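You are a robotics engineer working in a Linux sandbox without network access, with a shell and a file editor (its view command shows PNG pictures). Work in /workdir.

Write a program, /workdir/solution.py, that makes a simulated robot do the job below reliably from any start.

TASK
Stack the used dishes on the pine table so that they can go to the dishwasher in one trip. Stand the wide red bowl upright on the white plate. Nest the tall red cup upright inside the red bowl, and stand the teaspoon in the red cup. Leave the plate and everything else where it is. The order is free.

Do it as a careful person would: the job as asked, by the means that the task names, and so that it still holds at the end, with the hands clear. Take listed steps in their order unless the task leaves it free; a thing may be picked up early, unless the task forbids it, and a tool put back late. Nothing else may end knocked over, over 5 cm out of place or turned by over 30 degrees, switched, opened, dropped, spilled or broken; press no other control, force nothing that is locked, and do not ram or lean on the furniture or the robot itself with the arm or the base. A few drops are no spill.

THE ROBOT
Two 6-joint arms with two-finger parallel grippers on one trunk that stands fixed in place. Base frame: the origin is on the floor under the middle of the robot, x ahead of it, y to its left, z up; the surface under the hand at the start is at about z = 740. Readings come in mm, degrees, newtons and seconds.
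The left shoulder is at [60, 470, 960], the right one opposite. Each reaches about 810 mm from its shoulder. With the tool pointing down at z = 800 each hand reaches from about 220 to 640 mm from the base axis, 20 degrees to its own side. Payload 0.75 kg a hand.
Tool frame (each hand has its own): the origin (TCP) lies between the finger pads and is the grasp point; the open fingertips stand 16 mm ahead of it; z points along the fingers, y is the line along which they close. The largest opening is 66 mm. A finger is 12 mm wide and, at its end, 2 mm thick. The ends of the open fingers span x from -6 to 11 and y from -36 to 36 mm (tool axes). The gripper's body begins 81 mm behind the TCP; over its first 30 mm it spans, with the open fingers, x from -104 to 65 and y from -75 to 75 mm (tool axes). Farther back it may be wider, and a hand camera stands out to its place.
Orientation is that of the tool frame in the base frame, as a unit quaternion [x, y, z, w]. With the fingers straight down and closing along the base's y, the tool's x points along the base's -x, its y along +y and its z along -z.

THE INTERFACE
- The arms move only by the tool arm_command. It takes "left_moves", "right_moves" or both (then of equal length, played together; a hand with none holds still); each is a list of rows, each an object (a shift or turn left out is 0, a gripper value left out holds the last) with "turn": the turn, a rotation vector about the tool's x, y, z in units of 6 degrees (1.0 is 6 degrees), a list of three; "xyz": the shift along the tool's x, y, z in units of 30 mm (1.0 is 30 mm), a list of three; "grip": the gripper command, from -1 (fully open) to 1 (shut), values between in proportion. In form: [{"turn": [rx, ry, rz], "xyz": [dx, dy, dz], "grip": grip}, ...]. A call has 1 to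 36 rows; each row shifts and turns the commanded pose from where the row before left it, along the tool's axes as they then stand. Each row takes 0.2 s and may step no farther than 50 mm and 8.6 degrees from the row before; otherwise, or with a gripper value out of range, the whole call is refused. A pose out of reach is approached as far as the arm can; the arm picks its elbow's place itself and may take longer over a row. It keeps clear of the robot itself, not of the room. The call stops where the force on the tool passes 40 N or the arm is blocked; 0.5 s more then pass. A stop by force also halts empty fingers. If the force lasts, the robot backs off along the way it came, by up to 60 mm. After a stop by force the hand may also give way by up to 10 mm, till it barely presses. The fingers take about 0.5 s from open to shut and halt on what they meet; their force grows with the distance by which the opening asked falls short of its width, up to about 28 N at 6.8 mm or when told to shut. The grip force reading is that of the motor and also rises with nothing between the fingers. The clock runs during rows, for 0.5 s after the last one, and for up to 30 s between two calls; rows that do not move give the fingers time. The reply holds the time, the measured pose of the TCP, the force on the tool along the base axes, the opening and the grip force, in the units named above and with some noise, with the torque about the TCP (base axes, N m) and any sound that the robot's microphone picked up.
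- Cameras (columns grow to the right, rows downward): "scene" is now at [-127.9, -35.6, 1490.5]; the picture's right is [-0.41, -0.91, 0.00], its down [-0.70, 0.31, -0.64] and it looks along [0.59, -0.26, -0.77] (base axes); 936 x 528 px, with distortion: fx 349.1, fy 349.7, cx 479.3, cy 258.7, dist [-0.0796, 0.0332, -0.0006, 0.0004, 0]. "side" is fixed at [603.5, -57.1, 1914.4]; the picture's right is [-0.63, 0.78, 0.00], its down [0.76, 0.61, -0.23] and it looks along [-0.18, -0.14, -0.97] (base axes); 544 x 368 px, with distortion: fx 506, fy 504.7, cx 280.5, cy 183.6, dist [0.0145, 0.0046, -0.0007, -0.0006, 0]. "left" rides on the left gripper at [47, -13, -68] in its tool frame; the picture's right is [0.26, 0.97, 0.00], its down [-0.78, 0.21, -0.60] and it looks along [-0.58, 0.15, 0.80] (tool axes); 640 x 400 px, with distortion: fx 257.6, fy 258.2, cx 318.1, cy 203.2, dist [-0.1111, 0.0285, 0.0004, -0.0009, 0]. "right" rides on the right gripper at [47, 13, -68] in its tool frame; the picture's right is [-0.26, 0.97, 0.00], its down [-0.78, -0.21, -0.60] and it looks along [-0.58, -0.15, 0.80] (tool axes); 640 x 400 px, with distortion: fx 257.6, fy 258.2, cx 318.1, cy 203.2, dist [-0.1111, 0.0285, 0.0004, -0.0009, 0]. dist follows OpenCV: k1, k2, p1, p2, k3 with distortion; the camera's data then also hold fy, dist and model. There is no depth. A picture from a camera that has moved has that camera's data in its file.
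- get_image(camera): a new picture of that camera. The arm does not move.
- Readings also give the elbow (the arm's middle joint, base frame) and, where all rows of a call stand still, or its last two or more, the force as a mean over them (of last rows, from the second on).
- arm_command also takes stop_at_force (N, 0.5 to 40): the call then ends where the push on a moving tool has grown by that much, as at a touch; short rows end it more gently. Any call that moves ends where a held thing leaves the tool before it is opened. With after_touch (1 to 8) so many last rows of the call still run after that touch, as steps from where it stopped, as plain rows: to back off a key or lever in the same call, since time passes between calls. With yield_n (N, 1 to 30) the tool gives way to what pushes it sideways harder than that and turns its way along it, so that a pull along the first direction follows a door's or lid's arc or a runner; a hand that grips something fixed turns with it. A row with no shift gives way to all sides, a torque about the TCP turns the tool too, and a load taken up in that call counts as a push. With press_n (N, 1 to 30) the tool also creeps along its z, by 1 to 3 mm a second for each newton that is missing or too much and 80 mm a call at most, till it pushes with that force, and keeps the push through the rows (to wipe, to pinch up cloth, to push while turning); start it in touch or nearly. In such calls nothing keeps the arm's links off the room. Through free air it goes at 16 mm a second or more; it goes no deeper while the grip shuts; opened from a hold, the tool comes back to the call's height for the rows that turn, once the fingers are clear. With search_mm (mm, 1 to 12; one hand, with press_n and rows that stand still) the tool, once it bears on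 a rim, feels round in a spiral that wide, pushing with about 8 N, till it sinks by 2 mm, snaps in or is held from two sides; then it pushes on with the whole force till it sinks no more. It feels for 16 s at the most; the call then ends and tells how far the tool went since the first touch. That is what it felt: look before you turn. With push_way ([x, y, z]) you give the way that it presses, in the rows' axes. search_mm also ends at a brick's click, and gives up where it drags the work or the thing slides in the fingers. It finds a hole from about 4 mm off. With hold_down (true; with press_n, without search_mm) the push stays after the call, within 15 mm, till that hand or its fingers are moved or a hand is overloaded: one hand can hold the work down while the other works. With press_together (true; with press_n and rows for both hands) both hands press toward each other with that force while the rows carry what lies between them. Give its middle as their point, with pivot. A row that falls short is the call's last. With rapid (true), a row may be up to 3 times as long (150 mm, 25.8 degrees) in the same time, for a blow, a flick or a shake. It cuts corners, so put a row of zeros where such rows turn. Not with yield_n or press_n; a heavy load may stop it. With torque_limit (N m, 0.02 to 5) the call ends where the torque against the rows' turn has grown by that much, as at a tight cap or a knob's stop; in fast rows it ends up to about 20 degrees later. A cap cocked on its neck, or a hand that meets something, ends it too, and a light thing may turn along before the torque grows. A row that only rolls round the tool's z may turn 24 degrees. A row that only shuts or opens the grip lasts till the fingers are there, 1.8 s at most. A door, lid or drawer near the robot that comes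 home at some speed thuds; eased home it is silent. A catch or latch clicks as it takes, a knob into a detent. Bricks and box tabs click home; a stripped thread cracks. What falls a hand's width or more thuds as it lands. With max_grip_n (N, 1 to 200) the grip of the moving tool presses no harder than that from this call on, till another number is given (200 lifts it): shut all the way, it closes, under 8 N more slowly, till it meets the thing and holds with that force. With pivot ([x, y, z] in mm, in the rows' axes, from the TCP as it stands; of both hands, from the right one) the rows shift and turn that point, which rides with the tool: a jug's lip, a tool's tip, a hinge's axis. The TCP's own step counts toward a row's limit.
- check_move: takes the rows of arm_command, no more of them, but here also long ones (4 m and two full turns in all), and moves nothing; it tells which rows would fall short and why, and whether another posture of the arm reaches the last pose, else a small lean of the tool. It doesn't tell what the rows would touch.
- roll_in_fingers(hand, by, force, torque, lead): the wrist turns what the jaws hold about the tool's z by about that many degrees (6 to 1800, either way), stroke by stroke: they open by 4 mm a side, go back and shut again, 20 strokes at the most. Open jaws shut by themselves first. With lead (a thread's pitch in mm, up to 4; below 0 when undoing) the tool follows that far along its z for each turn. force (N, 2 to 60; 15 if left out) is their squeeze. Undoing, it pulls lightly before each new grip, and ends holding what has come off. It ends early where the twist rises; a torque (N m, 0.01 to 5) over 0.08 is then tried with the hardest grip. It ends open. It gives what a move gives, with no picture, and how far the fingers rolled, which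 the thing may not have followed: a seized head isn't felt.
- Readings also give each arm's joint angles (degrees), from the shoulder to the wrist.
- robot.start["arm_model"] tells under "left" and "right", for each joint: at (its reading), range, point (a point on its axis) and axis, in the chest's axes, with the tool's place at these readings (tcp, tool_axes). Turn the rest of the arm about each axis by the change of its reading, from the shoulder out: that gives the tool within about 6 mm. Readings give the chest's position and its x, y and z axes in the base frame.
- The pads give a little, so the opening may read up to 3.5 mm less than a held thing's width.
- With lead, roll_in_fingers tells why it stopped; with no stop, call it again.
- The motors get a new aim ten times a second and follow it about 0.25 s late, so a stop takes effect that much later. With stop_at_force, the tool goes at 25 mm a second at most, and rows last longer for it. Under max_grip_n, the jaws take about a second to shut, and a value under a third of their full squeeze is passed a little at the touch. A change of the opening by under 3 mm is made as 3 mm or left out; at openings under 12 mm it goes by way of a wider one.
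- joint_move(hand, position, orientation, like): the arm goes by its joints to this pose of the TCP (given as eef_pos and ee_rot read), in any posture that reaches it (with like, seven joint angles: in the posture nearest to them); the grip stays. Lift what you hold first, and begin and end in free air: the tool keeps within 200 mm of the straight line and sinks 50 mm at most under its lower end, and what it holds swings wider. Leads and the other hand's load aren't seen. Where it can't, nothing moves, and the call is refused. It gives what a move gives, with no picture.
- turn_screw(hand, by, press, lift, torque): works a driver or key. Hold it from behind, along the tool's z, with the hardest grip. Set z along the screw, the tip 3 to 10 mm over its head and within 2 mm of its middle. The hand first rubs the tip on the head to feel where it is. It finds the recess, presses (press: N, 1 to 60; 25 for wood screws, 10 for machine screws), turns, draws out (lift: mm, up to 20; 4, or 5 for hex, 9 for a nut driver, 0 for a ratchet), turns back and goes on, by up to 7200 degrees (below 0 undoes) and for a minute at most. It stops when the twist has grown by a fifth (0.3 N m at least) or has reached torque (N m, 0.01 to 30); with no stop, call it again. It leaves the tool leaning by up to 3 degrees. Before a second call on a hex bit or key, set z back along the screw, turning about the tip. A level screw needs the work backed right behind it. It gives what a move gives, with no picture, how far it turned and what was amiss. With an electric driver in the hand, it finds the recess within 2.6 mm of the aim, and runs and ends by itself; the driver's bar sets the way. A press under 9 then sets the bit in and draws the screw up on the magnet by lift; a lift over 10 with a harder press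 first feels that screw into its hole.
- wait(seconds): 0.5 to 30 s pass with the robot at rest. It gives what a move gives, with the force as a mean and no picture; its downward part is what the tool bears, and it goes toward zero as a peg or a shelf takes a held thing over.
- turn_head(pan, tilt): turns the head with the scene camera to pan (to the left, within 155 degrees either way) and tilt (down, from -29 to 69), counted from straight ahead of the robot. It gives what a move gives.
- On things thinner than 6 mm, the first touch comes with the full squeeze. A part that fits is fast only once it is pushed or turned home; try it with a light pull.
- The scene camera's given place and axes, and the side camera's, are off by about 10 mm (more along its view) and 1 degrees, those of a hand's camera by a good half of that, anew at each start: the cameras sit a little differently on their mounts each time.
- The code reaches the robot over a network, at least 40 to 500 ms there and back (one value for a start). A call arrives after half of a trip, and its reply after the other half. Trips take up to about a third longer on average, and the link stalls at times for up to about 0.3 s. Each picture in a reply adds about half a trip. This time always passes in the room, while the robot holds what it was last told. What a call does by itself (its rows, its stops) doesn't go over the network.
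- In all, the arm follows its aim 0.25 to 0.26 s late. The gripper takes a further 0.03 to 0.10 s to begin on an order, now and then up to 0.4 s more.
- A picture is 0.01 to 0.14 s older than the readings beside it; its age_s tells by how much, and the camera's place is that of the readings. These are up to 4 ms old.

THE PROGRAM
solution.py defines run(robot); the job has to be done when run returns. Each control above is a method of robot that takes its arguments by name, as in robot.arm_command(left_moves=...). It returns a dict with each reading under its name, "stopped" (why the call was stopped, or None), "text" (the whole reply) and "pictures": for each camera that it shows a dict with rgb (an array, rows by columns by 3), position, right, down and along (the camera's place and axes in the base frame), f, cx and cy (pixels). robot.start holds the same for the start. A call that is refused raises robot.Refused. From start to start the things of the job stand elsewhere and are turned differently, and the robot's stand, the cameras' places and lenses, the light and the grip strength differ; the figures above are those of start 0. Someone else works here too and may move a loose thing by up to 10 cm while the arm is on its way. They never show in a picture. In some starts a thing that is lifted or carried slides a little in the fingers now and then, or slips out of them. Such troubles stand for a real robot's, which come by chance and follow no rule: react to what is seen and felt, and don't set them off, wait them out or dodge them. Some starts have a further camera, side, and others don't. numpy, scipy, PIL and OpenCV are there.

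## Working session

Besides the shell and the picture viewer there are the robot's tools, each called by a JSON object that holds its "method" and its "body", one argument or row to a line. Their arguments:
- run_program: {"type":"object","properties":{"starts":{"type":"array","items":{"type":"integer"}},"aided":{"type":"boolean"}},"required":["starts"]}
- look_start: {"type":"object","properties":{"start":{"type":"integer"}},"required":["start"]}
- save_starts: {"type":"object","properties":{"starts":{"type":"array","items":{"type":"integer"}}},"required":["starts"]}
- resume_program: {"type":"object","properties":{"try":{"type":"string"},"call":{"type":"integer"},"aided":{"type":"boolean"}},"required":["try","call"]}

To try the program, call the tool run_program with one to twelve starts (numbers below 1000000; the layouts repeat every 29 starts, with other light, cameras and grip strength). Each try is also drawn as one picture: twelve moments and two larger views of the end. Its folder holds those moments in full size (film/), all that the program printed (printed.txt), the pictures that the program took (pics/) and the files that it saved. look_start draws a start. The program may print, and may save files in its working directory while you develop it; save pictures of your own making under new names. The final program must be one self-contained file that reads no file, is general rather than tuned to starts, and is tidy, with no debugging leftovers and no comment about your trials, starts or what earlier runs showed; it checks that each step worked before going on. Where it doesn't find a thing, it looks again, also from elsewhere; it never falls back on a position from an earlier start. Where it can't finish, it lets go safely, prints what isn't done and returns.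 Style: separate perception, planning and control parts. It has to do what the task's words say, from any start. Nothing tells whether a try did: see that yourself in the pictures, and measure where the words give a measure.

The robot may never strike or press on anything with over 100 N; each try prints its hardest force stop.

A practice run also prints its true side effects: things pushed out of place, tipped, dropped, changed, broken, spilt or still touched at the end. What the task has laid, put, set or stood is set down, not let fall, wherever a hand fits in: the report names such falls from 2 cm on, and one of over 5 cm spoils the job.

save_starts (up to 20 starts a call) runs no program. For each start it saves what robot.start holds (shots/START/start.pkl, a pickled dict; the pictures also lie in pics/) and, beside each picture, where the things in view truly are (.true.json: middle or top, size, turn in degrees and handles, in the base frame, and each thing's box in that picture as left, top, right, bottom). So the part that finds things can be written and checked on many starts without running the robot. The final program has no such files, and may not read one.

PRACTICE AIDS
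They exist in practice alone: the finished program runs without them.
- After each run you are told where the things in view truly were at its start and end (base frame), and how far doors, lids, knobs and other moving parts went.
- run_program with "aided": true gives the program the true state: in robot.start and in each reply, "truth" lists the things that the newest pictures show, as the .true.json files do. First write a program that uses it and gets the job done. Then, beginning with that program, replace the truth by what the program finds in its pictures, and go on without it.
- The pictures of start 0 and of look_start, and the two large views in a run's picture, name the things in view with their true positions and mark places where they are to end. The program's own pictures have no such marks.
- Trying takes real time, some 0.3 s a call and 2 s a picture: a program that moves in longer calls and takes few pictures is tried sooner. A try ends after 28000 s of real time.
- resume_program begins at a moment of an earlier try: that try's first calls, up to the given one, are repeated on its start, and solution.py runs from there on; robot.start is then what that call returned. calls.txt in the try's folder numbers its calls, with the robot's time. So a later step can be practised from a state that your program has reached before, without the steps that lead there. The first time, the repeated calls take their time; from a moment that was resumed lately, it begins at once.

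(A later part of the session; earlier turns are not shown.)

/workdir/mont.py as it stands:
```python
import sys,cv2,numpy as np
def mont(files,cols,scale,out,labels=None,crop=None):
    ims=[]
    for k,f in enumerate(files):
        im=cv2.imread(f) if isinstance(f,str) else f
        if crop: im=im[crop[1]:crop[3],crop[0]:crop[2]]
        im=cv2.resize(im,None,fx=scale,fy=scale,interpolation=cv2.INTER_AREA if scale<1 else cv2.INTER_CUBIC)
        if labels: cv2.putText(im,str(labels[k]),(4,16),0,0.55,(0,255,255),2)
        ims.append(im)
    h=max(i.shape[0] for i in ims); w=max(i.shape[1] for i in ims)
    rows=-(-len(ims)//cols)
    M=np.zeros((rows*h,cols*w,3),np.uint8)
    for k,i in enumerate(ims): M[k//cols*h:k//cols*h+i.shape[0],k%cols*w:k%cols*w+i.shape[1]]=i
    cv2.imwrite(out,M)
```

```bash
cd /workdir && cat src/p3_planning.py
```

```text
# ======================================================================================
# Planning
# ======================================================================================

OPENING = {BOWL: 44.0, CUP: 36.0}
GRIP_DEPTH = {BOWL: 10.0, CUP: 10.0}  # how far the TCP goes below the rim
SPOON_OPENING, SPOON_RELEASE = 26.0, 16.0
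SPOON_HOVER = 160.0  # how far above its place in the cup the spoon is checked
APPROACH = 60.0  # how far from a grasp the hand stops to look


def rim_grips(shape):
    """Tool poses, in a dish's frame, that pinch its rim at +x, and how far each leans along the rim."""
    height = shape.height - GRIP_DEPTH[shape]
    wall = shift([shape.radius(height) - WALL / 2, 0, height]) @ turn(Y, 180 + np.degrees(np.arctan(shape.slope(height))))
    flip, lean = grid([-90, 90], span(45, 15)).T
    return wall @ turn(Z, flip) @ turn(Y, lean) @ shift(-PAD_X * X), np.abs(lean)


def rim_way(shape, grip):
    """The direction, in a dish's frame, in which the hand slides off the rim."""
    up_the_wall = unit(unit(grip[..., :3, 3] * [1, 1, 0]) * shape.slope(shape.height - GRIP_DEPTH[shape]) + Z)
    return unit(up_the_wall - grip[..., :3, 2])


def spoon_grips(hold, leans, rolls=(0,)):
    """Tool poses, in the spoon's frame, that straddle the handle with a fingertip on the table.

    The pads meet at hold from the handle's end; the tool leans along the handle and rolls round it.
    """
    flip, lean, roll = grid([0, 180], leans, rolls).T
    tool = shift([hold, 0, np.interp(hold, SPOON[:, 0], SPOON[:, 2])]) @ turn(X, roll) @ turn(Y, 180 - lean) \
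        @ turn(Z, flip) @ shift([-PAD_X, 0, -FINGER[0, 0]])
    lowest = carry(tool, finger_points(SPOON_OPENING))[..., 2].min(1)
    return turn(X, roll) @ shift((lowest / -np.cos(np.radians(roll)))[:, None] * Z) @ turn(X, -roll) @ tool


END_GRIPS = spoon_grips(18.0, (30, 35, 40, 45))  # from these the spoon can be lowered into the cup
MIDDLE_GRIPS = spoon_grips(72.0, span(45, 7.5), span(24, 8))  # these only move it on the table


def spoon_in_cup(grip):
    """The pose, in the cup's frame, at which a held spoon is best let go, and how far it then falls."""
    along = unit(SPOON_TIP - carry(grip, PINCH[None])[0])
    across = unit(np.cross(along, grip[:3, 2] + 0.01 * grip[:3, 0]))
    at_tip = shift(SPOON_TIP)
    at_tip[:3, :3] = np.c_[along, across, np.cross(along, across)]
    offset, slant, fall = grid(span(12, 4), np.arange(-20, 1, 4), np.arange(4, 41, 2)).T
    poses = shift(np.c_[offset, 0 * fall, CUP.floor_height + fall]) @ turn(Y, 90 + slant) @ inverse(at_tip)
    spoon = carry(poses, spoon_points())
    wall = CUP.radius(spoon[..., 2]) - WALL - np.hypot(spoon[..., 0], spoon[..., 1])
    hand = CUP.distance(carry(poses @ grip, finger_points(SPOON_RELEASE, 1.5)))
    room = np.minimum(wall.min(-1) - 2, hand.min(-1))
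    best = np.argmax(np.minimum(room, 4) * 20 + 0.3 * room - fall)
    return poses[best], fall[best]


@dataclass
class Transfer:
    """How one hand takes a thing and sets it down. Tool poses are in the thing's frame."""

    side: str
    grip: np.ndarray
    standoff: np.ndarray
    goal: np.ndarray  # the thing's pose at the end
    sweep: np.ndarray  # joint angles that the arm passes on the way
    merit: float


class Planner:
    """Finds grasps, viewpoints and routes that the arms can reach and that touch nothing."""

    EASY_LOW, EASY_HIGH = np.array([-170, -98, 36, -168, 10, -168]), np.array([170, 64, 150, 168, 120, 168])

    def __init__(self, rig):
        self.rig = rig

    def ease(self, joints):
        """By how many degrees joint angles keep within the range where the arm moves well."""
        return np.nan_to_num(np.minimum(joints - self.EASY_LOW, self.EASY_HIGH - joints).min(-1), nan=-99)

    def hull(self, side, joints):
        """Balls that cover an arm with its hand."""
        balls = np.r_[HAND_BALLS, [[0, y, z, 24] for y in (-36, 0, 36) for z in (-5, -45)]]
        hand = as_balls(carry(self.rig.hand_pose(side, joints), balls[:, :3]), balls[:, 3])
        return np.concatenate([hand, self.rig.kinematics[side].links(joints)], -2)

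    def apart(self, side, joints, other_joints):
        """Least distance from an arm to the other one in any of its postures."""
        other = self.hull(other_side(side), np.atleast_2d(other_joints)).reshape(-1, 4)
        balls = np.nan_to_num(self.hull(side, joints))
        distance, nearest = cKDTree(other[:, :3]).query(balls[..., :3])
        return (distance - balls[..., 3] - other[nearest, 3]).min(-1)

    def room(self, side, joints, scene, opening=None, load=None):
        """Clearance of an arm from the table and the scene, with its fingers and load if given."""
        balls = HAND_BALLS if opening is None else np.r_[HAND_BALLS, as_balls(finger_points(opening))]
        balls = balls if load is None else np.r_[balls, as_balls(load)]
        balls = np.concatenate([as_balls(carry(self.rig.hand_pose(side, joints), balls[:, :3]), balls[:, 3]),
                                self.rig.kinematics[side].links(joints)[..., 3:, :]], -2)
        return np.nan_to_num(np.minimum(scene.clearance(balls), (balls[..., 2] - balls[..., 3]).min(-1) - TABLE_Z))

    def merit(self, side, poses, scene, opening, held=None):
        """How good it is to work at each pose of the tool; below zero it is not possible.

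        The fingers may touch the table and the thing that they hold, but nothing else.
        """
        joints = self.rig.joints_for(side, poses)
        merit = np.minimum(self.ease(joints), 25)
        fit = merit > 0
        fingers = scene.without(held).clearance(as_balls(carry(poses[fit], finger_points(opening))))
        merit[fit] = np.minimum(merit[fit], np.minimum(self.room(side, joints[fit], scene) - 8, 2 * (fingers - 3)))
        return merit

    def route(self, side, poses, scene, opening, load=None, other_joints=None, margin=35):
        """Joint angles along the poses, raised where something is in the way; None if there is no way."""
        lifts = np.arange(0, 301, 20.0)
        joints = self.rig.joints_for(side, shift(lifts[:, None, None] * Z) @ poses)
        room = self.room(side, joints, scene, opening, load)
        if other_joints is not None:
            room = np.minimum(room, self.apart(side, joints, other_joints))
        free = (self.ease(joints) > -5) & (room >= margin)
        if not free.any(0).all():
            return None
        covered = np.r_[0, np.cumsum(np.linalg.norm(np.diff(poses[:, :2, 3], axis=0), axis=1))]
        needed = lifts[np.argmax(free, 0)]
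        levels = np.ceil((needed - 0.7 * np.abs(covered[:, None] - covered)).max(1) / 20).astype(int)
        columns = np.arange(len(poses))
        if not free[levels, columns].all():
            return None
        path = np.r_[joints[:levels[0], 0], joints[levels, columns], joints[:levels[-1], -1][::-1]]
        return path if np.abs(np.diff(path, axis=0)).max() < 25 else None

    def travel(self, side, start, end, scene, opening, other_joints=None, load=None):
        """A way from one posture to another, for an empty hand or for one that holds the spoon."""
        for vias, margin in product(([], [self.home(side)]), (35, 15)):
            corners = np.array([start, *vias, end])
            joints = resample(corners, np.linspace(0, 1, len(corners)), np.linspace(0, 1, 41))
            path = self.route(side, self.rig.hand_pose(side, joints), scene, opening, load, other_joints, margin)
            if path is not None:
                return path
        return None

    def carry_route(self, side, start, end, grip, load, scene, other_joints=None):
        """A low way from one pose of a held thing to another; load holds its points."""
        poses = blend(start, end, np.linspace(0, 1, 31)) @ grip
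        return self.route(side, poses, scene, 0, carry(inverse(grip), load), other_joints, margin=22)

    # ---- Looking ---------------------------------------------------------------------

    def looking_at(self, side, target, heading, tilt, roll, distance):
        """Joint angles that put the target in the camera's clear view, just over the fingertips."""
        sign = 1 if side == "right" else -1
        sight = [47, 13 * sign, -68] + np.asarray(distance)[..., None] * unit(np.array([-0.3, -0.12 * sign, 0.95]))
        return self.rig.joints_for(side, shift(target) @ turn(Z, heading) @ turn(Y, 180 - np.asarray(tilt))
                                   @ turn(Z, roll) @ shift(-sight))

    def home(self, side):
        """A posture beside the work, from which the hand's camera sees the table."""
        sign = 1 if side == "right" else -1
        return self.rig.kinematics[side].solve(shift([320, -430 * sign, 1090]) @ turn(Z, 80 * sign) @ turn(Y, 160))

    def viewpoints(self, side, target, distances, scene, other_joints, tilts=(0, 15, 30, 45, 60), rolls=span(60, 30)):
        """Free postures from which a hand's camera sees the target, and where it then is."""
        joints = self.looking_at(side, target, *grid(np.arange(0, 360, 20), tilts, rolls, distances).T)
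        joints = joints[self.ease(joints) > 10]
        joints = joints[self.room(side, joints, scene, FULL_OPENING) > 55]
        joints = joints[self.apart(side, joints, other_joints) > 60]
        return joints, carry(self.rig.hand_pose(side, joints), np.array([[47, 0, -68]]))[:, 0]

    def unblocked(self, side, joints, eyes, target):
        """How far an arm keeps from the lines of sight to the target; joints or eyes may be many."""
        hull = self.hull(side, joints)[..., None, :]
        sight = eyes[..., None, None, :] + np.linspace(0, 0.9, 20)[:, None] * (target - eyes)[..., None, None, :]
        return (np.linalg.norm(sight - hull[..., :3], axis=-1) - hull[..., 3]).min((-1, -2))

    def lookout(self, side, joints, target, sweep, scene, head, spots):
        """A posture that shows the target from the side, clear of the other arm's sweep and of the head's view."""
        options, eyes = self.viewpoints(side, target, (320, 400, 480, 560), scene, sweep, tilts=(30, 45, 60))
        if not len(options):
            return self.home(side)
        score = (np.minimum(self.unblocked(other_side(side), sweep[-1], eyes, target), 50)
                 + 0.4 * sum(np.minimum(self.unblocked(side, options, head, spot), 60) for spot in spots)
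                 - np.abs(60 - angle_between(eyes - target, Z)) - 0.08 * np.linalg.norm(eyes - target, axis=1)
                 - 0.05 * np.abs(options - joints).sum(1))
        return options[np.argmax(score)]

    def new_viewpoint(self, side, target, used, scene, other_joints):
        """A posture that shows the target and is as unlike the used ones as can be."""
        options, _ = self.viewpoints(side, target, (380, 460), scene, other_joints)
        options = options[(np.abs(options[:, 3]) < 70) & (np.abs(options[:, 5]) < 110)
                          & (self.rig.hand_pose(side, options)[:, 2, 3] > TABLE_Z + 240)]
        if not len(options):
            return self.home(side)
        novelty = np.linalg.norm((options[:, None] - np.array(used)) * [1, 1, 1, 0.7, 1, 0.3], axis=-1).min(1)
        return options[np.argmax(novelty)]

    def views_into(self, cup, scene):
        """For each hand that has one, the posture that best shows the inside of the cup; best first."""
        mouth = cup.foot + CUP.height * Z
        found = []
        for side in SIDES:
            options, eyes = self.viewpoints(side, mouth, (160, 190, 220), scene, self.home(other_side(side)),
                                            tilts=np.arange(0, 46, 7.5), rolls=span(180, 20))
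            cost = angle_between(eyes - mouth, Z) + 0.03 * np.abs(options - self.home(side)).sum(1)
            if len(options):
                found.append((cost.min(), side, options[np.argmin(cost)]))
        return [(side, joints) for _, side, joints in sorted(found, key=lambda option: option[0])]

    # ---- Dishes ----------------------------------------------------------------------

    def dish_transfer(self, dish, goals, scene, sides=SIDES):
        """The best way for one hand to take a dish by its rim and stand it at one of the goals."""
        grips, leans = rim_grips(dish.shape)
        standoffs = shift(APPROACH * rim_way(dish.shape, grips)) @ grips
        spins = turn(Z, np.arange(0, 360, 15.0))
        starts = dish.pose @ spins
        ends = (shift(np.atleast_2d(goals))[:, None] @ spins).reshape(-1, 4, 4)
        swing = np.degrees(np.arccos(np.clip((np.einsum("aij,bij->ab", starts[:, :3, :3], ends[:, :3, :3]) - 1) / 2, -1, 1)))
        rest = scene.without(dish.shape)

        def merits(side, poses, scene):
            return np.min([self.merit(side, poses[:, None] @ tool, scene, OPENING[dish.shape], dish.shape)
                           for tool in (grips, standoffs)], 0)

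        options = []
        for side in sides:
            table = np.minimum(merits(side, starts, scene)[:, None], merits(side, ends, rest)[None])
            score = np.where(table > 0, table - 0.04 * swing[..., None] - 0.2 * leans, -99)
            options += [(score.flat[k], side, *np.unravel_index(k, score.shape))
                        for k in np.argsort(-score, axis=None)[:12] if score.flat[k] > -99]
        for score, side, a, b, g in sorted(options, reverse=True):
            sweep = self.carry_route(side, starts[a], ends[b], grips[g], dish.shape.skin(), rest)
            if sweep is not None:
                return Transfer(side, spins[a] @ grips[g], spins[a] @ standoffs[g], ends[b] @ inverse(spins[a]), sweep, score)
        raise Trouble(f"no hand can take the {dish.shape.name} where it is to go")

    def dish_landing(self, side, dish, grip, goals, scene):
        """The best upright pose at one of the goals for a dish that is already in the hand."""
        ends = (shift(np.atleast_2d(goals))[:, None] @ turn(Z, np.arange(0, 360, 5.0))).reshape(-1, 4, 4)
        merit = self.merit(side, ends @ grip, scene, OPENING[dish.shape])
        effort = 0.03 * np.linalg.norm(ends[:, :3, 3] - dish.foot, axis=1) \
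            + 0.1 * np.linalg.norm(rotvec_of(inverse(dish.pose) @ ends), axis=1)
        if merit.max() <= 0:
            raise Trouble(f"the {side} hand cannot set the {dish.shape.name} down there")
        return ends[np.argmax(np.where(merit > 0, np.minimum(merit, 12) - effort, -np.inf))]

    def free_spots(self, shape, scene):
        """Places on the table where a dish can stand."""
        return scene.spots[scene.clearance(as_balls(carry(shift(scene.spots), shape.skin()))) > 30]

    # ---- The spoon -------------------------------------------------------------------

    def table_merit(self, side, poses, scene):
        """The merit of tool poses with the fingertips on the table, and of the way down to them."""
        return np.minimum(*(self.merit(side, shift(height * Z) @ poses, scene, SPOON_OPENING) for height in (0, 45)))

    def cup_merit(self, side, grip, scene):
        """Poses at which the spoon may be let go in the cup, and their merits."""
        inside, fall = spoon_in_cup(grip)
        goals = scene.dishes[CUP].pose @ turn(Z, np.arange(0, 360, 10.0)) @ inside
        merit = np.min([self.merit(side, shift(height * Z) @ goals @ grip, scene, SPOON_RELEASE, CUP)
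                        for height in (0, 80, SPOON_HOVER)], 0)
        return goals, np.where(merit > 0, np.minimum(merit, 15) - 0.7 * fall, -99)

    def _first_free(self, options, scene, hover):
        """The best of the options (merit, side, grip, goal) for which the spoon can be carried."""
        for merit, side, grip, goal in sorted(options, key=lambda option: -option[0])[:20]:
            start, above, end = self.rig.joints_for(side, np.array([scene.spoon, shift(hover * Z) @ goal, goal]) @ grip)
            sweep = self.travel(side, start, above, scene, SPOON_RELEASE, load=carry(inverse(grip), spoon_points()))
            if sweep is not None:
                return Transfer(side, grip, shift(45 * Z) @ grip, goal, np.r_[sweep, [end]], merit)
        return None

    def _swing(self, side, start, ends):
        joints = self.rig.joints_for(side, np.r_[[start], ends])
        return np.nan_to_num(np.abs(joints[1:] - joints[0]).sum(1))

    def spoon_transfer(self, scene):
        """The best way for one hand to take the spoon from the table into the cup."""
        options = []
        for side in SIDES:
            for grip, pick in zip(END_GRIPS, self.table_merit(side, scene.spoon @ END_GRIPS, scene)):
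                if pick > 2:
                    goals, merits = self.cup_merit(side, grip, scene)
                    scores = min(pick, 15) + merits - 0.02 * self._swing(side, scene.spoon @ grip, goals @ grip)
                    options += [(scores[k], side, grip, goals[k]) for k in np.argsort(-scores)[:3] if merits[k] > -99]
        return self._first_free(options, scene, SPOON_HOVER)

    def spoon_landing(self, side, grip, goals, merits, start):
        """The best of the goals for a spoon that is already in the hand."""
        if merits.max() <= -99:
            raise Trouble(f"the {side} hand cannot set the spoon down there")
        return goals[np.argmax(np.where(merits > -99, merits - 0.4 * self._swing(side, start, goals @ grip), -np.inf))]

    def spoon_spots(self, scene):
        """Poses in which the spoon can lie free on the table."""
        goals = lying_spoon(np.concatenate([np.c_[scene.spots[:, :2], np.full(len(scene.spots), heading)]
                                            for heading in range(0, 360, 20)]))
        return goals[scene.clearance(as_balls(carry(goals, spoon_points()))) > 35]

    def spoon_relocation(self, scene):
        """A way to lay the spoon elsewhere, so that it can then be taken into the cup."""
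        goals = self.spoon_spots(scene)
        onward = np.full(len(goals), -99.0)
        for side, grip in product(SIDES, END_GRIPS):
            pick = self.table_merit(side, goals @ grip, scene)
            onward = np.maximum(onward, np.where(pick > 8, np.minimum(pick, 18) + self.cup_merit(side, grip, scene)[1].max(), -99))
        goals, onward = goals[onward > -50], onward[onward > -50]
        options = []
        for side in SIDES:
            rolls = np.abs(90 - angle_between(MIDDLE_GRIPS[:, :3, 1], Z))
            picks = self.table_merit(side, scene.spoon @ MIDDLE_GRIPS, scene)
            picks = np.where(picks > 0, np.minimum(picks, 15) - 0.6 * rolls - 0.1 * angle_between(MIDDLE_GRIPS[:, :3, 2], -Z), -99)
            for g in [g for g in np.argsort(-picks)[:4] if picks[g] > -99]:
                grip = MIDDLE_GRIPS[g]
                merits = self.table_merit(side, goals @ grip, scene)
                scores = picks[g] + np.minimum(merits, 15) + onward - 0.02 * self._swing(side, scene.spoon @ grip, goals @ grip)
                options += [(scores[k], side, grip, goals[k]) for k in np.argsort(-scores)[:5] if merits[k] > 0]
        return self._first_free(options, scene, 45)
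```

```bash
cd /workdir && cat src/p2_perception.py
```

```text
# ======================================================================================
# Perception
# ======================================================================================

def ramp(value, zero, one):
    return np.clip((value - zero) / (one - zero), 0, 1).astype(np.float32)


class View:
    """A picture, its camera, and for each pixel how much it looks like each material."""

    def __init__(self, camera, picture, joints=None):
        self.camera, self.joints = camera, joints
        self.image = np.asarray(picture["rgb"], np.float32)
        self.size = np.array(self.image.shape[1::-1])
        axes = np.array([picture["right"], picture["down"], picture["along"]]).T
        self.given = shift(picture["position"]) @ spin(Rotation.from_matrix(axes).as_rotvec(degrees=True))
        self.pose = self.given
        self.focus = np.array([picture["f"], picture.get("fy", picture["f"])], float)
        self.centre = np.array([picture["cx"], picture["cy"]], float)
        self.lens = np.array(picture.get("dist", np.zeros(5)), float)
        self.maps = self._materials()
        self.maps["robot"] = self.maps["dark"]

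    def _materials(self):
        r, g, b = cv2.GaussianBlur(self.image, (0, 0), 0.7).transpose(2, 0, 1)
        pine = (r > 50) & (g > 0.5 * r) & (g < 0.78 * r) & (b < 0.5 * r)
        level = 110.0
        if pine.sum() > 2000:  # the table top sets the white balance and the exposure
            g = g * 0.65 / np.median(g[pine] / r[pine])
            b = b * 0.34 / np.median(b[pine] / r[pine])
            level = np.median(r[pine])
        green, blue, light = (g + 3) / (r + 4), b / (r + 4), r / level
        pink = ramp((g - b) / np.maximum(r - b, 1), 0.22, 0.1) * ramp(green, 0.75, 0.6) * ramp(light, 0.7, 1)
        red = np.maximum(ramp(green, 0.56, 0.36), pink) * ramp(r - g, 6, 14)
        return {
            "red": red,
            "tone": np.dstack([np.log(light + 0.1), 2.5 * np.minimum(blue, 1), ramp(blue, 0.4, 0.7) * (1 - red)]).astype(np.float32),
            "white": ramp(b / level, 0.55, 1.05) * ramp(blue, 0.6, 0.75) * (1 - red),
            "dark": ramp(light, 0.8, 0.6) * ramp(green, 0.5, 0.6) * ramp(blue, 0.45, 0.6) * ramp(g - np.maximum(r, b), 16, 8),
            "wood": ramp(green, 0.46, 0.54) * ramp(green, 0.9, 0.82) * ramp(blue, 0.7, 0.55) * (1 - red),
        }

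    @property
    def eye(self):
        return self.pose[:3, 3]

    def project(self, points):
        return self.pixels((points - self.eye) @ self.pose[:3, :3])

    def pixels(self, points):
        """Pixels of points in the camera's frame; what lies behind it lands far outside."""
        depth = np.maximum(points[..., 2], 1e-3)
        x, y = np.clip(points[..., 0] / depth, -3, 3), np.clip(points[..., 1] / depth, -3, 3)
        k1, k2, p1, p2, k3 = self.lens
        r2 = np.minimum(x * x + y * y, 4)
        gain = 1 + r2 * (k1 + r2 * (k2 + r2 * k3))
        bent = np.stack([x * gain + 2 * p1 * x * y + p2 * (r2 + 2 * x * x),
                         y * gain + p1 * (r2 + 2 * y * y) + 2 * p2 * x * y], -1)
        return bent * self.focus + self.centre

    def onto_plane(self, pixels, height):
        """Where the rays through the pixels meet a level plane."""
        matrix = np.array([[self.focus[0], 0, self.centre[0]], [0, self.focus[1], self.centre[1]], [0, 0, 1]])
        flat = cv2.undistortPoints(np.asarray(pixels, float).reshape(-1, 1, 2), matrix, self.lens)[:, 0]
        rays = np.c_[flat, np.ones(len(flat))] @ self.pose[:3, :3].T
        return self.eye + rays * ((height - self.eye[2]) / np.minimum(rays[:, 2:], -1e-3))

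    def shows(self, pixels, border=3):
        return ((pixels > border) & (pixels < self.size - 1 - border)).all(-1)

    def mark_robot(self, balls, solids=()):
        """Note which pixels the robot may cover, given as balls and as the corners of convex solids."""
        mask = np.zeros(self.image.shape[:2], np.uint8)
        depths = (balls[:, :3] - self.eye) @ self.pose[:3, 2]
        for pixel, depth, radius in zip(self.project(balls[:, :3]), depths, balls[:, 3]):
            if depth > 1.5 * radius:
                cv2.circle(mask, tuple(pixel.astype(int)), int(self.focus[0] * radius / depth), 1, -1)
        for corners in solids:
            cv2.fillConvexPoly(mask, cv2.convexHull(self.project(corners).astype(np.int32)), 1)
        self.maps["robot"] = np.maximum(self.maps["dark"], cv2.dilate(mask, np.ones((5, 5))))

    def silhouette(self, dish, grow=0):
        """Mask of the pixels that a dish covers."""
        mask = np.zeros(self.image.shape[:2], np.uint8)
        rings = [self.project(carry(dish.pose, circle(r + grow, z, 32)))
                 for z, r in zip(dish.shape.heights, dish.shape.radii)]
        for pair in zip(rings, rings[1:]):
            cv2.fillConvexPoly(mask, cv2.convexHull(np.round(np.concatenate(pair)).astype(np.int32)), 1)
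        return mask


def sample(layer, pixels):
    """Bilinear look-up at pixels of any shape; zero outside the picture."""
    flat = pixels.reshape(-1, 2).astype(np.float32)
    padded = np.zeros((-(-max(len(flat), 1) // 1024) * 1024, 2), np.float32)
    padded[:len(flat)] = flat
    values = cv2.remap(layer, padded.reshape(-1, 1024, 2), None, cv2.INTER_LINEAR)
    return values.reshape((len(padded),) + layer.shape[2:])[:len(flat)].reshape(pixels.shape[:-1] + layer.shape[2:])


def climb(score, start, steps, rounds=3):
    """Maximise score(rows of parameters) on ever finer grids round the start."""
    best, steps = np.array(start, float), np.array(steps, float)
    offsets = grid(*[span(2, 1)] * len(best))
    offsets = offsets[np.argsort(np.abs(offsets).sum(1), kind="stable")]
    for _ in range(rounds):
        trials = best + offsets * steps
        scores = score(trials)
        best, steps = trials[np.argmax(scores)], steps / 2
    return best, scores.max()


def find_mount(view, tool, opening):
    """How far a hand camera sits from its given place, in its own axes, judged by the fingertips."""
    parts = np.linspace(0.1, 0.9, 12)[:, None]
    points, tangents = [], []
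    for sign, k in product((1, -1), (0, 1, 3)):
        a, b = (FINGER_OUTLINE[k:k + 2] + opening / 2 * Y) * [1, sign, 1]
        points.append(a + parts * (b - a))
        tangents.append(0 * parts + 0.1 * sign * unit(b - a))
    points, tangents = np.concatenate(points), np.concatenate(tangents)
    seen, ahead = (carry(inverse(view.given) @ tool, p) for p in (points, points + tangents))
    normals = unit(view.pixels(ahead) - view.pixels(seen))[:, ::-1] * [1, -1]

    def contrast(blur):
        shade = np.log(cv2.GaussianBlur(view.image[..., 0], (0, 0), blur) + 10)

        def score(shifts):
            pixels = view.pixels(seen - shifts[:, None])
            outer, inner = (sample(shade, pixels + sign * 1.5 * blur * normals) for sign in (1, -1))
            return np.tanh((outer - inner) / 0.8).mean(-1)
        return score

    shifts = grid(span(14, 2), span(14, 2), span(22, 2))
    return climb(contrast(1.0), shifts[np.argmax(contrast(2.2)(shifts))], [1, 1, 1], 4)


# ---- Dishes: a coarse search by colour, then a fit of their outlines -----------------

def hidden(shape, eye, points, hollow=False):
    """Which points a dish hides from the eye, all in the dish's frame."""
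    way = points[:, None] + unit(eye - points)[:, None] * (1.5 + 260 * np.linspace(0, 1, 40) ** 2)[:, None]
    level = (way[..., 2] > 0) & (way[..., 2] < shape.height)
    outside = np.hypot(way[..., 0], way[..., 1]) - shape.radius(way[..., 2])
    within = (level & (outside < -0.7)).any(1)
    return within & (level & (outside > -WALL)).any(1) if hollow else within


def outline(shape, eye):
    """Points on a dish's outline and inner floor edge, their tangents, and which are of the floor."""
    points = [circle(shape.rim, shape.height, 90)]
    if shape.colour == "white":
        return points[0], np.cross(Z, points[0]), np.zeros(90, bool)
    points.append(circle(shape.radii[0], 0, 44))
    tangents = [np.cross(Z, ring) for ring in points]
    z = np.arange(2.0, shape.height - 1, 4)
    cosine = (shape.radius(z) + shape.slope(z) * (eye[2] - z)) / max(np.hypot(*eye[:2]), 1e-3)
    z, cosine = z[np.abs(cosine) < 0.97], cosine[np.abs(cosine) < 0.97]
    for sign in (-1, 1):
        a = np.arctan2(eye[1], eye[0]) + sign * np.arccos(cosine)
        points.append(np.c_[shape.radius(z) * np.cos(a), shape.radius(z) * np.sin(a), z])
        tangents.append(np.c_[shape.slope(z) * np.cos(a), shape.slope(z) * np.sin(a), np.ones(len(z))])
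    points, tangents = np.concatenate(points), np.concatenate(tangents)
    keep = ~hidden(shape, eye, points)
    for behind in (8, 25, 90):  # an edge in front of the same dish has too little contrast
        keep &= ~hidden(shape, eye, points + behind * unit(points - eye))
    floor = circle(shape.floor_radius, shape.floor_height, 44)
    floor = floor[~hidden(shape, eye, floor, hollow=True)]
    return (np.r_[points[keep], floor], np.r_[tangents[keep], np.cross(Z, floor)],
            np.arange(keep.sum() + len(floor)) >= keep.sum())


@dataclass
class Edges:
    """Outline points of a dish, with the edge pixels and normals that were found for them."""

    points: np.ndarray
    pixels: np.ndarray
    normals: np.ndarray
    expected: int  # how many outline points were in clear view


def find_edges(view, dish, others, reach):
    """Look for a dish's edges up to reach pixels to both sides of where they should be.

    Most are steps in colour. The floor's edge, and edges in front of a dish of the same colour,
    are only steps in brightness, and are looked for once the dish is nearly in place.
    """
    points, tangents, floor = outline(dish.shape, dish.local(view.eye))
    world = carry(dish.pose, points)
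    twins = np.zeros(view.image.shape[:2], np.float32)
    keep = view.shows(view.project(world))
    for other in others:
        if other.shape is not PLATE:
            keep &= ~hidden(other.shape, other.local(view.eye), other.local(world), hollow=True)
        if other.shape.colour == dish.shape.colour:
            twins = np.maximum(twins, view.silhouette(other, 2))
    faint = floor | (sample(twins, view.project(world)) > 0.5)
    keep &= ~faint | (reach < 4)
    points, tangents, floor, faint = points[keep], tangents[keep], floor[keep], faint[keep]
    pixels = view.project(world[keep])
    along = unit(view.project(carry(dish.pose, points + 0.1 * unit(tangents))) - pixels)
    normals = along[:, ::-1] * [1, -1]
    outward = view.project(carry(dish.pose, points * [1.01, 1.01, 1])) - pixels
    normals *= np.sign(np.sum(normals * outward, 1))[:, None]

    offsets = span(reach + 2.5, 0.5)
    line = pixels[:, None] + normals[:, None] * offsets[:, None]
    colours, member, dark = (sample(layer, line) for layer in
                             (view.image, view.maps[dish.shape.colour], view.maps["dark"]))
    shade = np.log(colours[..., 0] + 8)
    brighter = np.tanh((shade[:, 8:-2] - shade[:, 2:-8]) / 0.4)
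    step = np.select([floor[:, None], faint[:, None]],
                     [brighter, np.abs(brighter) * member[:, 10:] * member[:, :-10]], member[:, :-10] - member[:, 10:])
    best = np.argmax(step - 0.2 * np.abs(offsets[5:-5]) / reach, 1)
    rows, window = np.arange(len(points))[:, None], best[:, None] + np.arange(11)
    near = colours[rows, window]
    profile = np.einsum("ijk,ik->ij", near, near[:, -2:].mean(1) - near[:, :2].mean(1))
    weights = np.maximum(np.diff(profile), 0) ** 2
    offset = offsets[best + 5] + weights @ span(2.25, 0.5) / (weights.sum(1) + 1e-9)
    found = pixels + normals * offset[:, None]
    good = (step[rows[:, 0], best] > 0.5) & view.shows(found)
    good &= faint | (dark[rows, window].max(1) < 0.5) & (sample(twins, found) < 0.5)
    clear = ~faint & (sample(view.maps["robot"], line).max(1) < 0.5)
    return Edges(points[good], found[good], normals[good], int(np.sum(good | clear)))


def evidence(view, shape, others, blur=0.0):
    """Per pixel: 1 where it has the dish's colour, 0 where something may hide it, else -1."""
    layer = 2 * view.maps[shape.colour] - 1
    layer = np.where(layer < 0, layer * (1 - view.maps["robot"]), layer)
    if shape is PLATE:
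        layer *= 1 - view.maps["red"]
    for other in others:
        if other.shape.colour == shape.colour:
            layer *= 1 - view.silhouette(other, 2)
    return cv2.GaussianBlur(layer, (0, 0), blur) if blur else layer


def likeness(view, layer, shape, poses):
    """How well a dish in each of the poses agrees with the evidence; 1 is a full match."""
    def mean(values, points, judge=lambda v: v):
        seen = carry(inverse(view.pose) @ poses, points)
        return judge(sample(values, view.pixels(seen))).mean(-1)

    def strict(v):
        return np.where(v < 0, 2.5 * v, v)

    if shape is not PLATE:
        return mean(layer, shape.skin(0.93), strict)
    face = np.r_[circle(0.93 * shape.rim, shape.height, 32), circle(0.6 * shape.rim, shape.floor_height, 12)]
    halo = circle(1.15 * shape.rim, shape.height, 32)
    return np.minimum(mean(layer, face, strict), 2 * mean(view.maps["wood"], halo)) \
        - 0.5 * mean(view.maps["white"], halo)


class Rig:
    """Estimates where the hands and the cameras truly are, from pictures of the dishes.

    The state holds the scene camera's twist, and for each arm its joint offsets, the shift
    of its base and the twist of its camera on the mount. It is refined with every good look.
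    """

    ARM_SPREAD = [1, 0.8, 1, 2.5, 2.5, 4] + [4] * 3 + [0.6] * 3 + [7] * 3
    SPREAD = np.array([1.2] * 3 + [14] * 3 + ARM_SPREAD * 2)
    VIEW_SPREAD = {"scene": [0.05] * 3 + [0.7] * 3, "left": [0.3] * 3 + [1.5] * 3, "right": [0.3] * 3 + [1.5] * 3}

    def __init__(self, kinematics):
        self.kinematics = kinematics
        self.state = np.zeros(len(self.SPREAD))
        self.information = np.diag(1 / self.SPREAD**2)

    @staticmethod
    def _slots(side):
        first = 6 + 15 * SIDES.index(side)
        return slice(first, first + 6), slice(first + 6, first + 9), slice(first + 9, first + 15)

    def hand_pose(self, side, joints):
        offsets, base, _ = self._slots(side)
        return shift(self.state[base]) @ self.kinematics[side].forward(joints + self.state[offsets])

    def joints_for(self, side, pose):
        offsets, base, _ = self._slots(side)
        return self.kinematics[side].solve(shift(-self.state[base]) @ pose) - self.state[offsets]

    def learn_mount(self, side, displacement):
        """Take in a direct measurement of a hand camera's shift, given in the camera's axes."""
        rows = np.zeros((3, len(self.state)))
        rows[:, self._slots(side)[2]] = np.c_[[[0, 1.6, 0], [-1.6, 0, 0], [0, 0, 0]], np.eye(3)]
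        self.information = self.information + rows.T @ rows
        self.state = self.state + np.linalg.solve(self.information, rows.T @ (displacement - rows @ self.state))

    def place(self, view, state=None):
        """Set a view's camera pose. Returns how its twist depends on the state."""
        state = self.state if state is None else state
        pose, slopes, mount = view.given, np.zeros((6, len(state))), slice(0, 6)
        if view.camera in SIDES:
            arm = self.kinematics[view.camera]
            offsets, base, mount = self._slots(view.camera)
            pose = shift(state[base]) @ arm.forward(view.joints + state[offsets]) \
                @ inverse(arm.forward(view.joints)) @ pose
            slopes[:, offsets] = arm.twists(view.joints + state[offsets], pose[:3, 3])
            slopes[3:, base] = np.eye(3)
        view.pose = pose @ shift(state[mount][3:]) @ spin(state[mount][:3])
        slopes[:, mount] = np.kron(np.eye(2), pose[:3, :3])
        return slopes

    def aim(self, view, dishes):
        """The turn of a not yet calibrated camera that brings the dishes onto their colours."""
        self.place(view)
        layers = [evidence(view, dish.shape, [], 2.0) for dish in dishes]

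        def score(turns):
            back = shift(view.eye) @ spin(-turns) @ shift(-view.eye)
            return sum(likeness(view, layer, dish.shape, back @ dish.pose) for dish, layer in zip(dishes, layers))

        turns = grid(*[span(12, 2)] * 3)
        return climb(score, turns[np.argmax(score(turns) - 0.01 * np.linalg.norm(turns, axis=1))], [1] * 3, 2)[0]

    def fit(self, views, dishes, learn=False, turns=None, reaches=(9, 5, 3, 2, 2)):
        """Fit cameras and dishes to the outlines in all views at once.

        Returns the dishes and, for each, the count of outline points that match and the
        count of those that should.
        """
        known = len(self.state)
        first_dish = known + 6 * len(views)
        spread = np.concatenate([self.VIEW_SPREAD[view.camera] for view in views]
                                + [np.array(dish.doubt)[[2, 2, 2, 0, 0, 1]] for dish in dishes])
        prior = np.diag(np.r_[np.zeros(known), 1 / spread**2])
        prior[:known, :known] = self.information
        mean = np.r_[self.state, np.zeros(len(spread))]
        guess = mean.copy()
        for i, view_turn in enumerate(turns or []):
            guess[known + 6 * i:known + 6 * i + 3] = view_turn

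        def arrange():
            slopes = []
            for i, view in enumerate(views):
                own = slice(known + 6 * i, known + 6 * i + 6)
                slopes.append(np.zeros((6, len(guess))))
                slopes[i][:, :known], slopes[i][:, own] = self.place(view, guess[:known]), np.eye(6)
                view.pose = twist_about(view.eye, guess[own]) @ view.pose
            return slopes, [replace(dish, pose=twist_about(dish.foot, twist) @ dish.pose)
                            for dish, twist in zip(dishes, guess[first_dish:].reshape(-1, 6))]

        slopes, fitted = arrange()
        for reach in reaches:
            matches = {(i, j): find_edges(view, dish, fitted[:j] + fitted[j + 1:], reach)
                       for (i, view), (j, dish) in product(enumerate(views), enumerate(fitted))}
            for _ in range(3):
                normal, pull = prior.copy(), prior @ (mean - guess)
                counts = np.zeros((len(dishes), 2))
                for (i, j), edges in matches.items():
                    world = carry(fitted[j].pose, edges.points)
                    pixels = views[i].project(world)
                    error = np.sum((pixels - edges.pixels) * edges.normals, 1)
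                    gain = np.stack([np.sum((views[i].project(world + 0.1 * axis) - pixels) * edges.normals, 1)
                                     for axis in (X, Y, Z)], 1) / 0.1
                    rows = -np.c_[np.radians(np.cross(world - views[i].eye, gain)), gain] @ slopes[i]
                    rows[:, first_dish + 6 * j:first_dish + 6 * j + 6] = \
                        np.c_[np.radians(np.cross(world - fitted[j].foot, gain)), gain]
                    noise = np.hypot(0.15 * reach, 0.4 * np.linalg.norm(gain, axis=1))
                    weight = 0.25 / (noise**2 + error**2 / 4)
                    normal += rows.T @ (rows * weight[:, None])
                    pull -= rows.T @ (error * weight)
                    counts[j] += np.sum(np.abs(error) < 3 * noise), edges.expected
                guess = guess + np.linalg.solve(normal, pull)
                slopes, fitted = arrange()

        surprise = (guess - mean) @ prior @ (guess - mean)
        if learn and counts[:, 0].sum() > 0.75 * counts[:, 1].sum() and surprise < 60:
            self.state = guess[:known]
            self.information = np.linalg.inv(np.linalg.inv(normal)[:known, :known])
        return fitted, counts


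def agreement(views, shape, others, poses):
    """The likeness of a dish in each of the poses, summed over the views."""
    return sum(likeness(view, evidence(view, shape, others), shape, poses) for view in views)


def guess_dish(views, shape, found, last):
    """The likeliest place of a dish: where it was, on its support, or anywhere on the table."""
    poses = shift(grid(np.arange(200, 900, 10), span(650, 10), [TABLE_Z]))
    bonus = np.zeros(len(poses))
    support = found.get(SUPPORT.get(shape))
    if support is not None:
        apart = np.linalg.norm(poses[:, :3, 3] - support.foot, axis=1) > support.shape.rim + shape.radii[0] - 10
        seats = shift(support.foot + grid(span(30, 6), span(30, 6), [SEAT[shape]]))
        poses, bonus = np.r_[poses[apart], seats], np.r_[bonus[apart], np.full(len(seats), 0.05)]
    if last is not None:
        poses, bonus = np.r_[poses, [last.pose]], np.r_[bonus, 0.35]
    scores = agreement(views, shape, list(found.values()), poses) + bonus
    best = poses[np.argmax(scores)]
    if scores.max() < 0.3:
        return None
    return Dish(shape, best) if best[2, 3] < TABLE_Z + 2 else Dish(shape, best, (30, 5, 5))


def find_dishes(rig, views, last, held=None):
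    """The dishes that the views show, given where they were and which one is in a hand."""
    found = {held.shape: held} if held else {}
    for shape in (PLATE, BOWL, CUP):
        if shape not in found:
            dish = guess_dish(views, shape, found, last.get(shape))
            if dish is not None:
                found[shape] = dish
    if not found:
        return {}
    fitted, counts = rig.fit(views, list(found.values()), learn=True)
    return {dish.shape: dish if held and dish.shape is held.shape
            else replace(dish, pose=shift(dish.foot) @ upright_to(dish.pose[:3, 2]))
            for dish, (matched, expected) in zip(fitted, counts) if matched > max(0.6 * expected, 15)}


# ---- The table and the other things on it --------------------------------------------

FLOOR_PLAN = grid(np.arange(170, 1000, 10), span(800, 10), [TABLE_Z]).reshape(83, -1, 3)


def witnesses(views, points, dishes):
    """For each point: how many views show bare wood behind it, and how many something unknown."""
    votes = np.zeros((2,) + points.shape[:-1])
    for view in views:
        known = np.max([view.maps["robot"], view.maps["red"]] + [view.silhouette(dish, 8) for dish in dishes], 0)
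        pixels = view.project(points)
        wood = sample(view.maps["wood"], pixels) > 0.5
        votes += wood, ~wood & (sample(known, pixels) < 0.3) & view.shows(pixels)
    return votes


def find_table(wood, unknown):
    """For each cell of the floor plan, how far it lies inside the table's edge."""
    bare = cv2.morphologyEx(((wood >= 3) & (wood > 2 * unknown)).astype(np.uint8), cv2.MORPH_OPEN, np.ones((5, 5)))
    outlines, _ = cv2.findContours(bare, cv2.RETR_EXTERNAL, cv2.CHAIN_APPROX_SIMPLE)
    if not outlines:
        raise Trouble("the table is not in view")
    table = cv2.fillConvexPoly(0 * bare, cv2.convexHull(max(outlines, key=cv2.contourArea)), 1)
    return 10 * cv2.distanceTransform(np.pad(table, 1), cv2.DIST_L2, 5)[1:-1, 1:-1]


def find_clutter(views, table, dishes):
    """Points that fill the other things on the table: what two views show and none sees through."""
    cells = FLOOR_PLAN + np.arange(20, 121, 10)[:, None, None, None] * Z
    wood, unknown = witnesses(views, cells, dishes)
    filled = ((wood == 0) & (unknown >= 2) & (table > 0)).astype(np.uint8)
    filled = np.array([cv2.morphologyEx(level, cv2.MORPH_OPEN, np.ones((3, 3))) for level in filled])
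    filled[2:] = np.cumprod(filled[2:], 0)  # nothing floats
    return cKDTree(cells[filled > 0]) if filled.any() else None


# ---- The spoon: a thin grey thing that differs from what lies to both sides of it ---

def spoon_likeness(view, poses, margin, grey=True):
    """How well a spoon in each of the poses agrees with a view; margin (mm) is the slack allowed."""
    x = np.r_[2:96:6, 99:140:5]
    half, z = resample(SPOON[:, 1:], SPOON[:, 0], x).T
    seen = inverse(view.pose) @ poses
    centres = carry(seen, np.c_[x, 0 * x, z])
    pixels = view.pixels(centres)
    along = unit(pixels[..., -1:, :] - pixels[..., :1, :])
    across = along[..., ::-1] * [1, -1]
    scale = view.focus[0] / np.maximum(centres[..., 2:], 1)
    width = np.abs(np.sum((view.pixels(carry(seen, np.c_[x, half, z])) - pixels) * across, -1, keepdims=True))
    width = np.maximum(width, 0.3 * half[:, None] * scale)
    slack = margin * scale + 1.5
    outer = [sample(view.maps["tone"], pixels + sign * (width + slack) * across) for sign in (-1, 1)]
    inner = [sample(view.maps["tone"], pixels + sign * 0.6 * width * across) for sign in (-1, 1)]

    def differs(a, b):
        return (a[..., 2] if grey else 1) * np.tanh(np.linalg.norm(a[..., :2] - b[..., :2], axis=-1))

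    score = sum(np.minimum(differs(a, outer[0]), differs(a, outer[1])) for a in inner) / 2
    ends = sum(differs(inner[0][..., k, :], sample(view.maps["tone"], pixels[..., k, :]
                                                   + sign * (slack + 2 * scale)[..., k, :] * along[..., 0, :]))
               for k, sign in ((0, -1), (-1, 1)))
    return (np.sum(score * view.shows(pixels, 6), -1) + 1.5 * ends) / (len(x) + 3)


def lying_spoon(rows):
    """Poses of a spoon on the table, from the place of its middle and its heading."""
    rows = np.asarray(rows, float)
    return shift(rows * [1, 1, 0] + TABLE_Z * Z) @ turn(Z, rows[..., 2]) @ shift(-SPOON_MIDDLE)


def refine_spoon(views, pose, reach=8.0):
    """The best pose of a spoon that lies on the table near the given one, and its likeness."""
    start = np.r_[carry(pose, SPOON_MIDDLE[None])[0, :2], np.degrees(np.arctan2(pose[1, 0], pose[0, 0]))]
    for margin, step, rounds in ((3.0, reach / 2, 2), (1.0, 1.0, 2)):
        start, score = climb(lambda rows: sum(spoon_likeness(view, lying_spoon(rows), margin) for view in views),
                             start, [step] * 3, rounds)
    return lying_spoon(start), score


def find_spoon(views, table, refuted=()):
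    """The pose of the spoon on the table and its likeness, trying every grey spot as its bowl."""
    cells = cv2.resize(FLOOR_PLAN, None, fx=2.5, fy=2.5) + 10 * Z
    inside = cv2.resize(cv2.dilate(table, np.ones((5, 5))), None, fx=2.5, fy=2.5) > 0
    spots = []
    for view in views:
        pixels = view.project(cells)
        grey, wood = sample(view.maps["tone"], pixels)[..., 2], sample(view.maps["wood"], pixels)
        spot = cv2.GaussianBlur(grey, (0, 0), 2) - cv2.GaussianBlur(grey, (0, 0), 6)
        spot *= (spot == cv2.dilate(spot, np.ones((9, 9)))) & (cv2.blur(wood, (25, 25)) > 0.3) & inside
        spots += list(cells.reshape(-1, 3)[np.argsort(-spot, axis=None)[:10]])
    poses = (shift(np.array(spots))[:, None] @ turn(Z, np.arange(0, 360, 3.0)) @ shift([-118, 0, -10])).reshape(-1, 4, 4)
    for pose in refuted:
        poses = poses[np.linalg.norm(carry(poses, spoon_points()) - carry(pose, spoon_points()), axis=-1).max(-1) > 25]
    scores = [spoon_likeness(view, poses, 5.0) for view in views]
    return max((refine_spoon(views, poses[np.argmax(score)]) for score in (*scores, sum(scores))), key=lambda found: found[1])


def find_held_spoon(views, tool, grip):
    """How the tool holds the spoon, which may have swung, slid and rolled since it had the grip."""
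    hold = carry(grip, PINCH[None])[0, 0]
    heading = spin(rotvec_of(inverse(grip)))

    def held(rows, roll):
        swing, yaw, slide, sideways, deeper = rows.T
        return shift(PINCH + np.c_[0 * swing, sideways, -deeper]) @ turn(Y, swing) @ heading @ turn(Z, yaw) \
            @ turn(X, roll) @ shift(-np.c_[hold + slide, 0 * slide, np.interp(hold + slide, SPOON[:, 0], SPOON[:, 2])])

    def score(rows, roll, margin):
        return sum(spoon_likeness(view, tool @ held(rows, roll), margin) for view in views) \
            - np.abs(rows) @ [0.002, 0.005, 0.003, 0.01, 0.005]

    best = grip, 0.0
    trials = grid(span(60, 2), span(14, 2), span(15, 5), [0], [0, 4])
    for roll in (0, 90, 180, 270):
        start = trials[np.argmax(score(trials, roll, 4.0))]
        row, value = climb(lambda rows: score(rows, roll, 2.0), start, [1, 1, 2, 1, 1], 2)
        best = max(best, (inverse(held(row[None], roll)[0]), value), key=lambda found: found[1])
    return best


def spoon_within(view, cup):
    """The likeliest pose of a spoon that leans in the cup, where it mirrors the red, and its likeness."""
    def leaning(rows, roll):
        heading, offset, swerve, slant = rows.T
        return cup.pose @ turn(Z, heading) @ shift(CUP.floor_height * Z - offset[:, None] * X) @ turn(Z, swerve) \
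            @ turn(Y, 90 + slant) @ turn(X, roll) @ shift(-SPOON_TIP)

    best = None, 0.0
    trials = grid(np.arange(0, 360, 5), [8, 15, 22], span(20, 10), [14, 17, 20, 23])
    for roll in range(0, 360, 45):
        start = trials[np.argmax(spoon_likeness(view, leaning(trials, roll), 3.0, grey=False))]
        row, score = climb(lambda rows: spoon_likeness(view, leaning(rows, roll), 1.5, grey=False), start, [2, 2, 3, 1], 2)
        best = max(best, (leaning(row[None], roll)[0], score), key=lambda found: found[1])
    return best
```

```bash
cd /workdir && cat lib.py brief.sh build.sh; cat runs/014_start9/out.txt | head -20; ls runs/014_start7 runs/014_start7/film
```

```text
import sys,pickle,json,time,glob,os
from mont import mont
_src=''.join(open(f).read() for f in sorted(glob.glob('/workdir/src/p[1-9]_*.py')))
open('/tmp/_all.py','w').write(_src)
exec(compile(_src,'/tmp/_all.py','exec'))
np.set_printoptions(suppress=True,precision=1,linewidth=220)
NM={'side plate':PLATE,'red bowl':BOWL,'red cup':CUP}
def start(n): return pickle.load(open(f'/workdir/shots/{n}/start.pkl','rb'))
def truth(n):
    th={}
    for f in glob.glob(f'/workdir/shots/{n}/pics/*.true.json'):
        for t in json.load(open(f))['things']: th[t['name']]=t
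    return th
def readT(r,side):
    T=np.eye(4); T[:3,:3]=Rotation.from_quat(r[side+'_ee_rot']).as_matrix(); T[:3,3]=r[side+'_eef_pos']; return T
def bgr(v): return np.ascontiguousarray(v.image[:,:,::-1].astype(np.uint8))
def dots(im,px,col=(0,255,0),s=1,r=1):
    for p in np.reshape(px,(-1,2)):
        if np.all(np.abs(p)<5000): cv2.circle(im,(int((p[0]+.5)*s*16-8),int((p[1]+.5)*s*16-8)),int(r*16),col,-1,cv2.LINE_AA,4)
SH={s.name:s for s in (PLATE,BOWL,CUP)}
def rundir(n): return sorted(glob.glob(f'/workdir/runs/{int(n):03d}_*'))[0] if str(n).isdigit() else glob.glob(f'/workdir/runs/{n}*')[0]
class Run:
    def __init__(s,n):
        s.dir=rundir(n); d=pickle.load(open(s.dir+'/log.pkl','rb')); s.log=d['log']; s.kin={k:Kinematics(d['model'][k],np.array(d['chest'])) for k in SIDES}
    def rig(s,i):
        r=Rig(s.kin); r.state=s.log[i]['state'].copy(); r.information=s.log[i]['info'].copy(); return r
    def view(s,i):
        l=s.log[i]; v=View(l['cam'],dict(l['pic'],rgb=cv2.imdecode(l['png'],1)[:,:,::-1]),l['q'].get(l['cam'])); s.body(i).place(v); v.n=i; return v
    def body(s,i):
        import types
        b=Body.__new__(Body); b.rig=s.rig(i); l=s.log[i]
        b.arms={k:types.SimpleNamespace(joints=l['q'][k],opening=l['w'][k],pose=b.rig.hand_pose(k,l['q'][k])) for k in SIDES}; return b
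    def groups(s,word='fit'):
        import re
        for line in open(s.dir+'/out.txt'):
            m=re.search(r'   '+word+r" (\[.*?\])",line)
            if m: yield [int(x[1:]) for x in eval(m.group(1))],line
    def truth(s,i): return {t['name'].split()[-1]:t for t in s.log[i]['truth'] or []}
    def draw(s,i,sc=1,over=True):
        l=s.log[i]; v=s.view(i); im=cv2.resize(bgr(v),None,fx=sc,fy=sc,interpolation=cv2.INTER_CUBIC)
        if 'pose' in l and over:
            v.pose=l['pose']
            for n,T in l.get('dishes',[]):
                d=Dish(SH[n],T); dots(im,v.project(carry(T,outline(d.shape,d.local(v.eye))[0][::2])),(0,255,0) if n!='cup' else (255,255,0),sc,.8)
            if l.get('spoon') is not None: dots(im,v.project(carry(l['spoon'],spoon_points())),(255,0,255),sc,.7)
        return im
    def show(s,idx,cols=3,sc=1,out='/workdir/v/a.png',over=True):
        ims=[]
        for i in idx:
            im=s.draw(i,sc,over)
            if s.log[i]['cam']=='scene': im=im[int(40*sc):int(440*sc),int(150*sc):int(790*sc)]
            ims.append(im)
        mont(ims,cols,1,out,[f"{i} {s.log[i]['cam']} t{s.log[i]['t']:.0f}" for i in idx])
def crop(r,i,point,half,sc,over=True):
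    im=r.draw(i,sc,over); v=r.view(i); c=((v.project(np.array(point,float))+.5)*sc).astype(int); h=int(half*sc)
    im=cv2.copyMakeBorder(im,2000,2000,2000,2000,cv2.BORDER_CONSTANT); c=np.clip(c,-1000,3500)+2000
    return im[c[1]-h:c[1]+h,c[0]-h:c[0]+h].copy()
def crops(r,idx,point,half=70,sc=3,cols=3,over=True):
    mont([crop(r,i,point,half,sc,over) for i in idx],cols,1,'/workdir/v/a.png',[f"{i} {r.log[i]['cam']}" for i in idx])
#!/bin/bash
# ./brief.sh RUN : compact log
for d in runs/$1*; do echo "== $d"; grep -E "TROUBLE|PRINT|grip 0|touch|held|spoon \[|within|move_|real time|Error|put_aside" $d/out.txt | grep -v "PRINT Trying" | cut -c1-${2:-190}; done
#!/bin/bash
# ./build.sh        -> dev build (logging);   ./build.sh final -> clean program
cd /workdir
if [ "$1" = final ]; then cat src/p[1-9]_*.py > solution.py; else cat src/p[1-9]_*.py $1 src/dev.py > solution.py; fi
python3 -m py_compile solution.py && wc -l solution.py
[   0.0] work
[   0.0] withdraw
[   0.0] TROUBLE the left arm has no free way
[   0.0] PRINT Trying again: the left arm has no free way
[   0.0] withdraw
[   0.0] TROUBLE the left arm has no free way
[   0.0] PRINT Trying again: the left arm has no free way
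[   0.0] withdraw
[   0.0] TROUBLE the left arm has no free way
[   0.0] PRINT Trying again: the left arm has no free way
[   0.0] withdraw
[   0.0] TROUBLE the left arm has no free way
[   0.0] PRINT Trying again: the left arm has no free way
[   0.0] withdraw
[   0.0] TROUBLE the left arm has no free way
[   0.0] PRINT Trying again: the left arm has no free way
[   0.0] withdraw
[   0.0] TROUBLE the left arm has no free way
[   0.0] PRINT Trying again: the left arm has no free way
[   0.0] withdraw
runs/014_start7:
calls.txt
film
film.png
log.pkl
out.txt
pics
printed.txt
solution.py

runs/014_start7/film:
00_0s.png
01_43s.png
02_83s.png
03_108s.png
04_185s.png
05_277s.png
06_372s.png
07_444s.png
08_587s.png
09_701s.png
10_832s.png
11_886s.png
```

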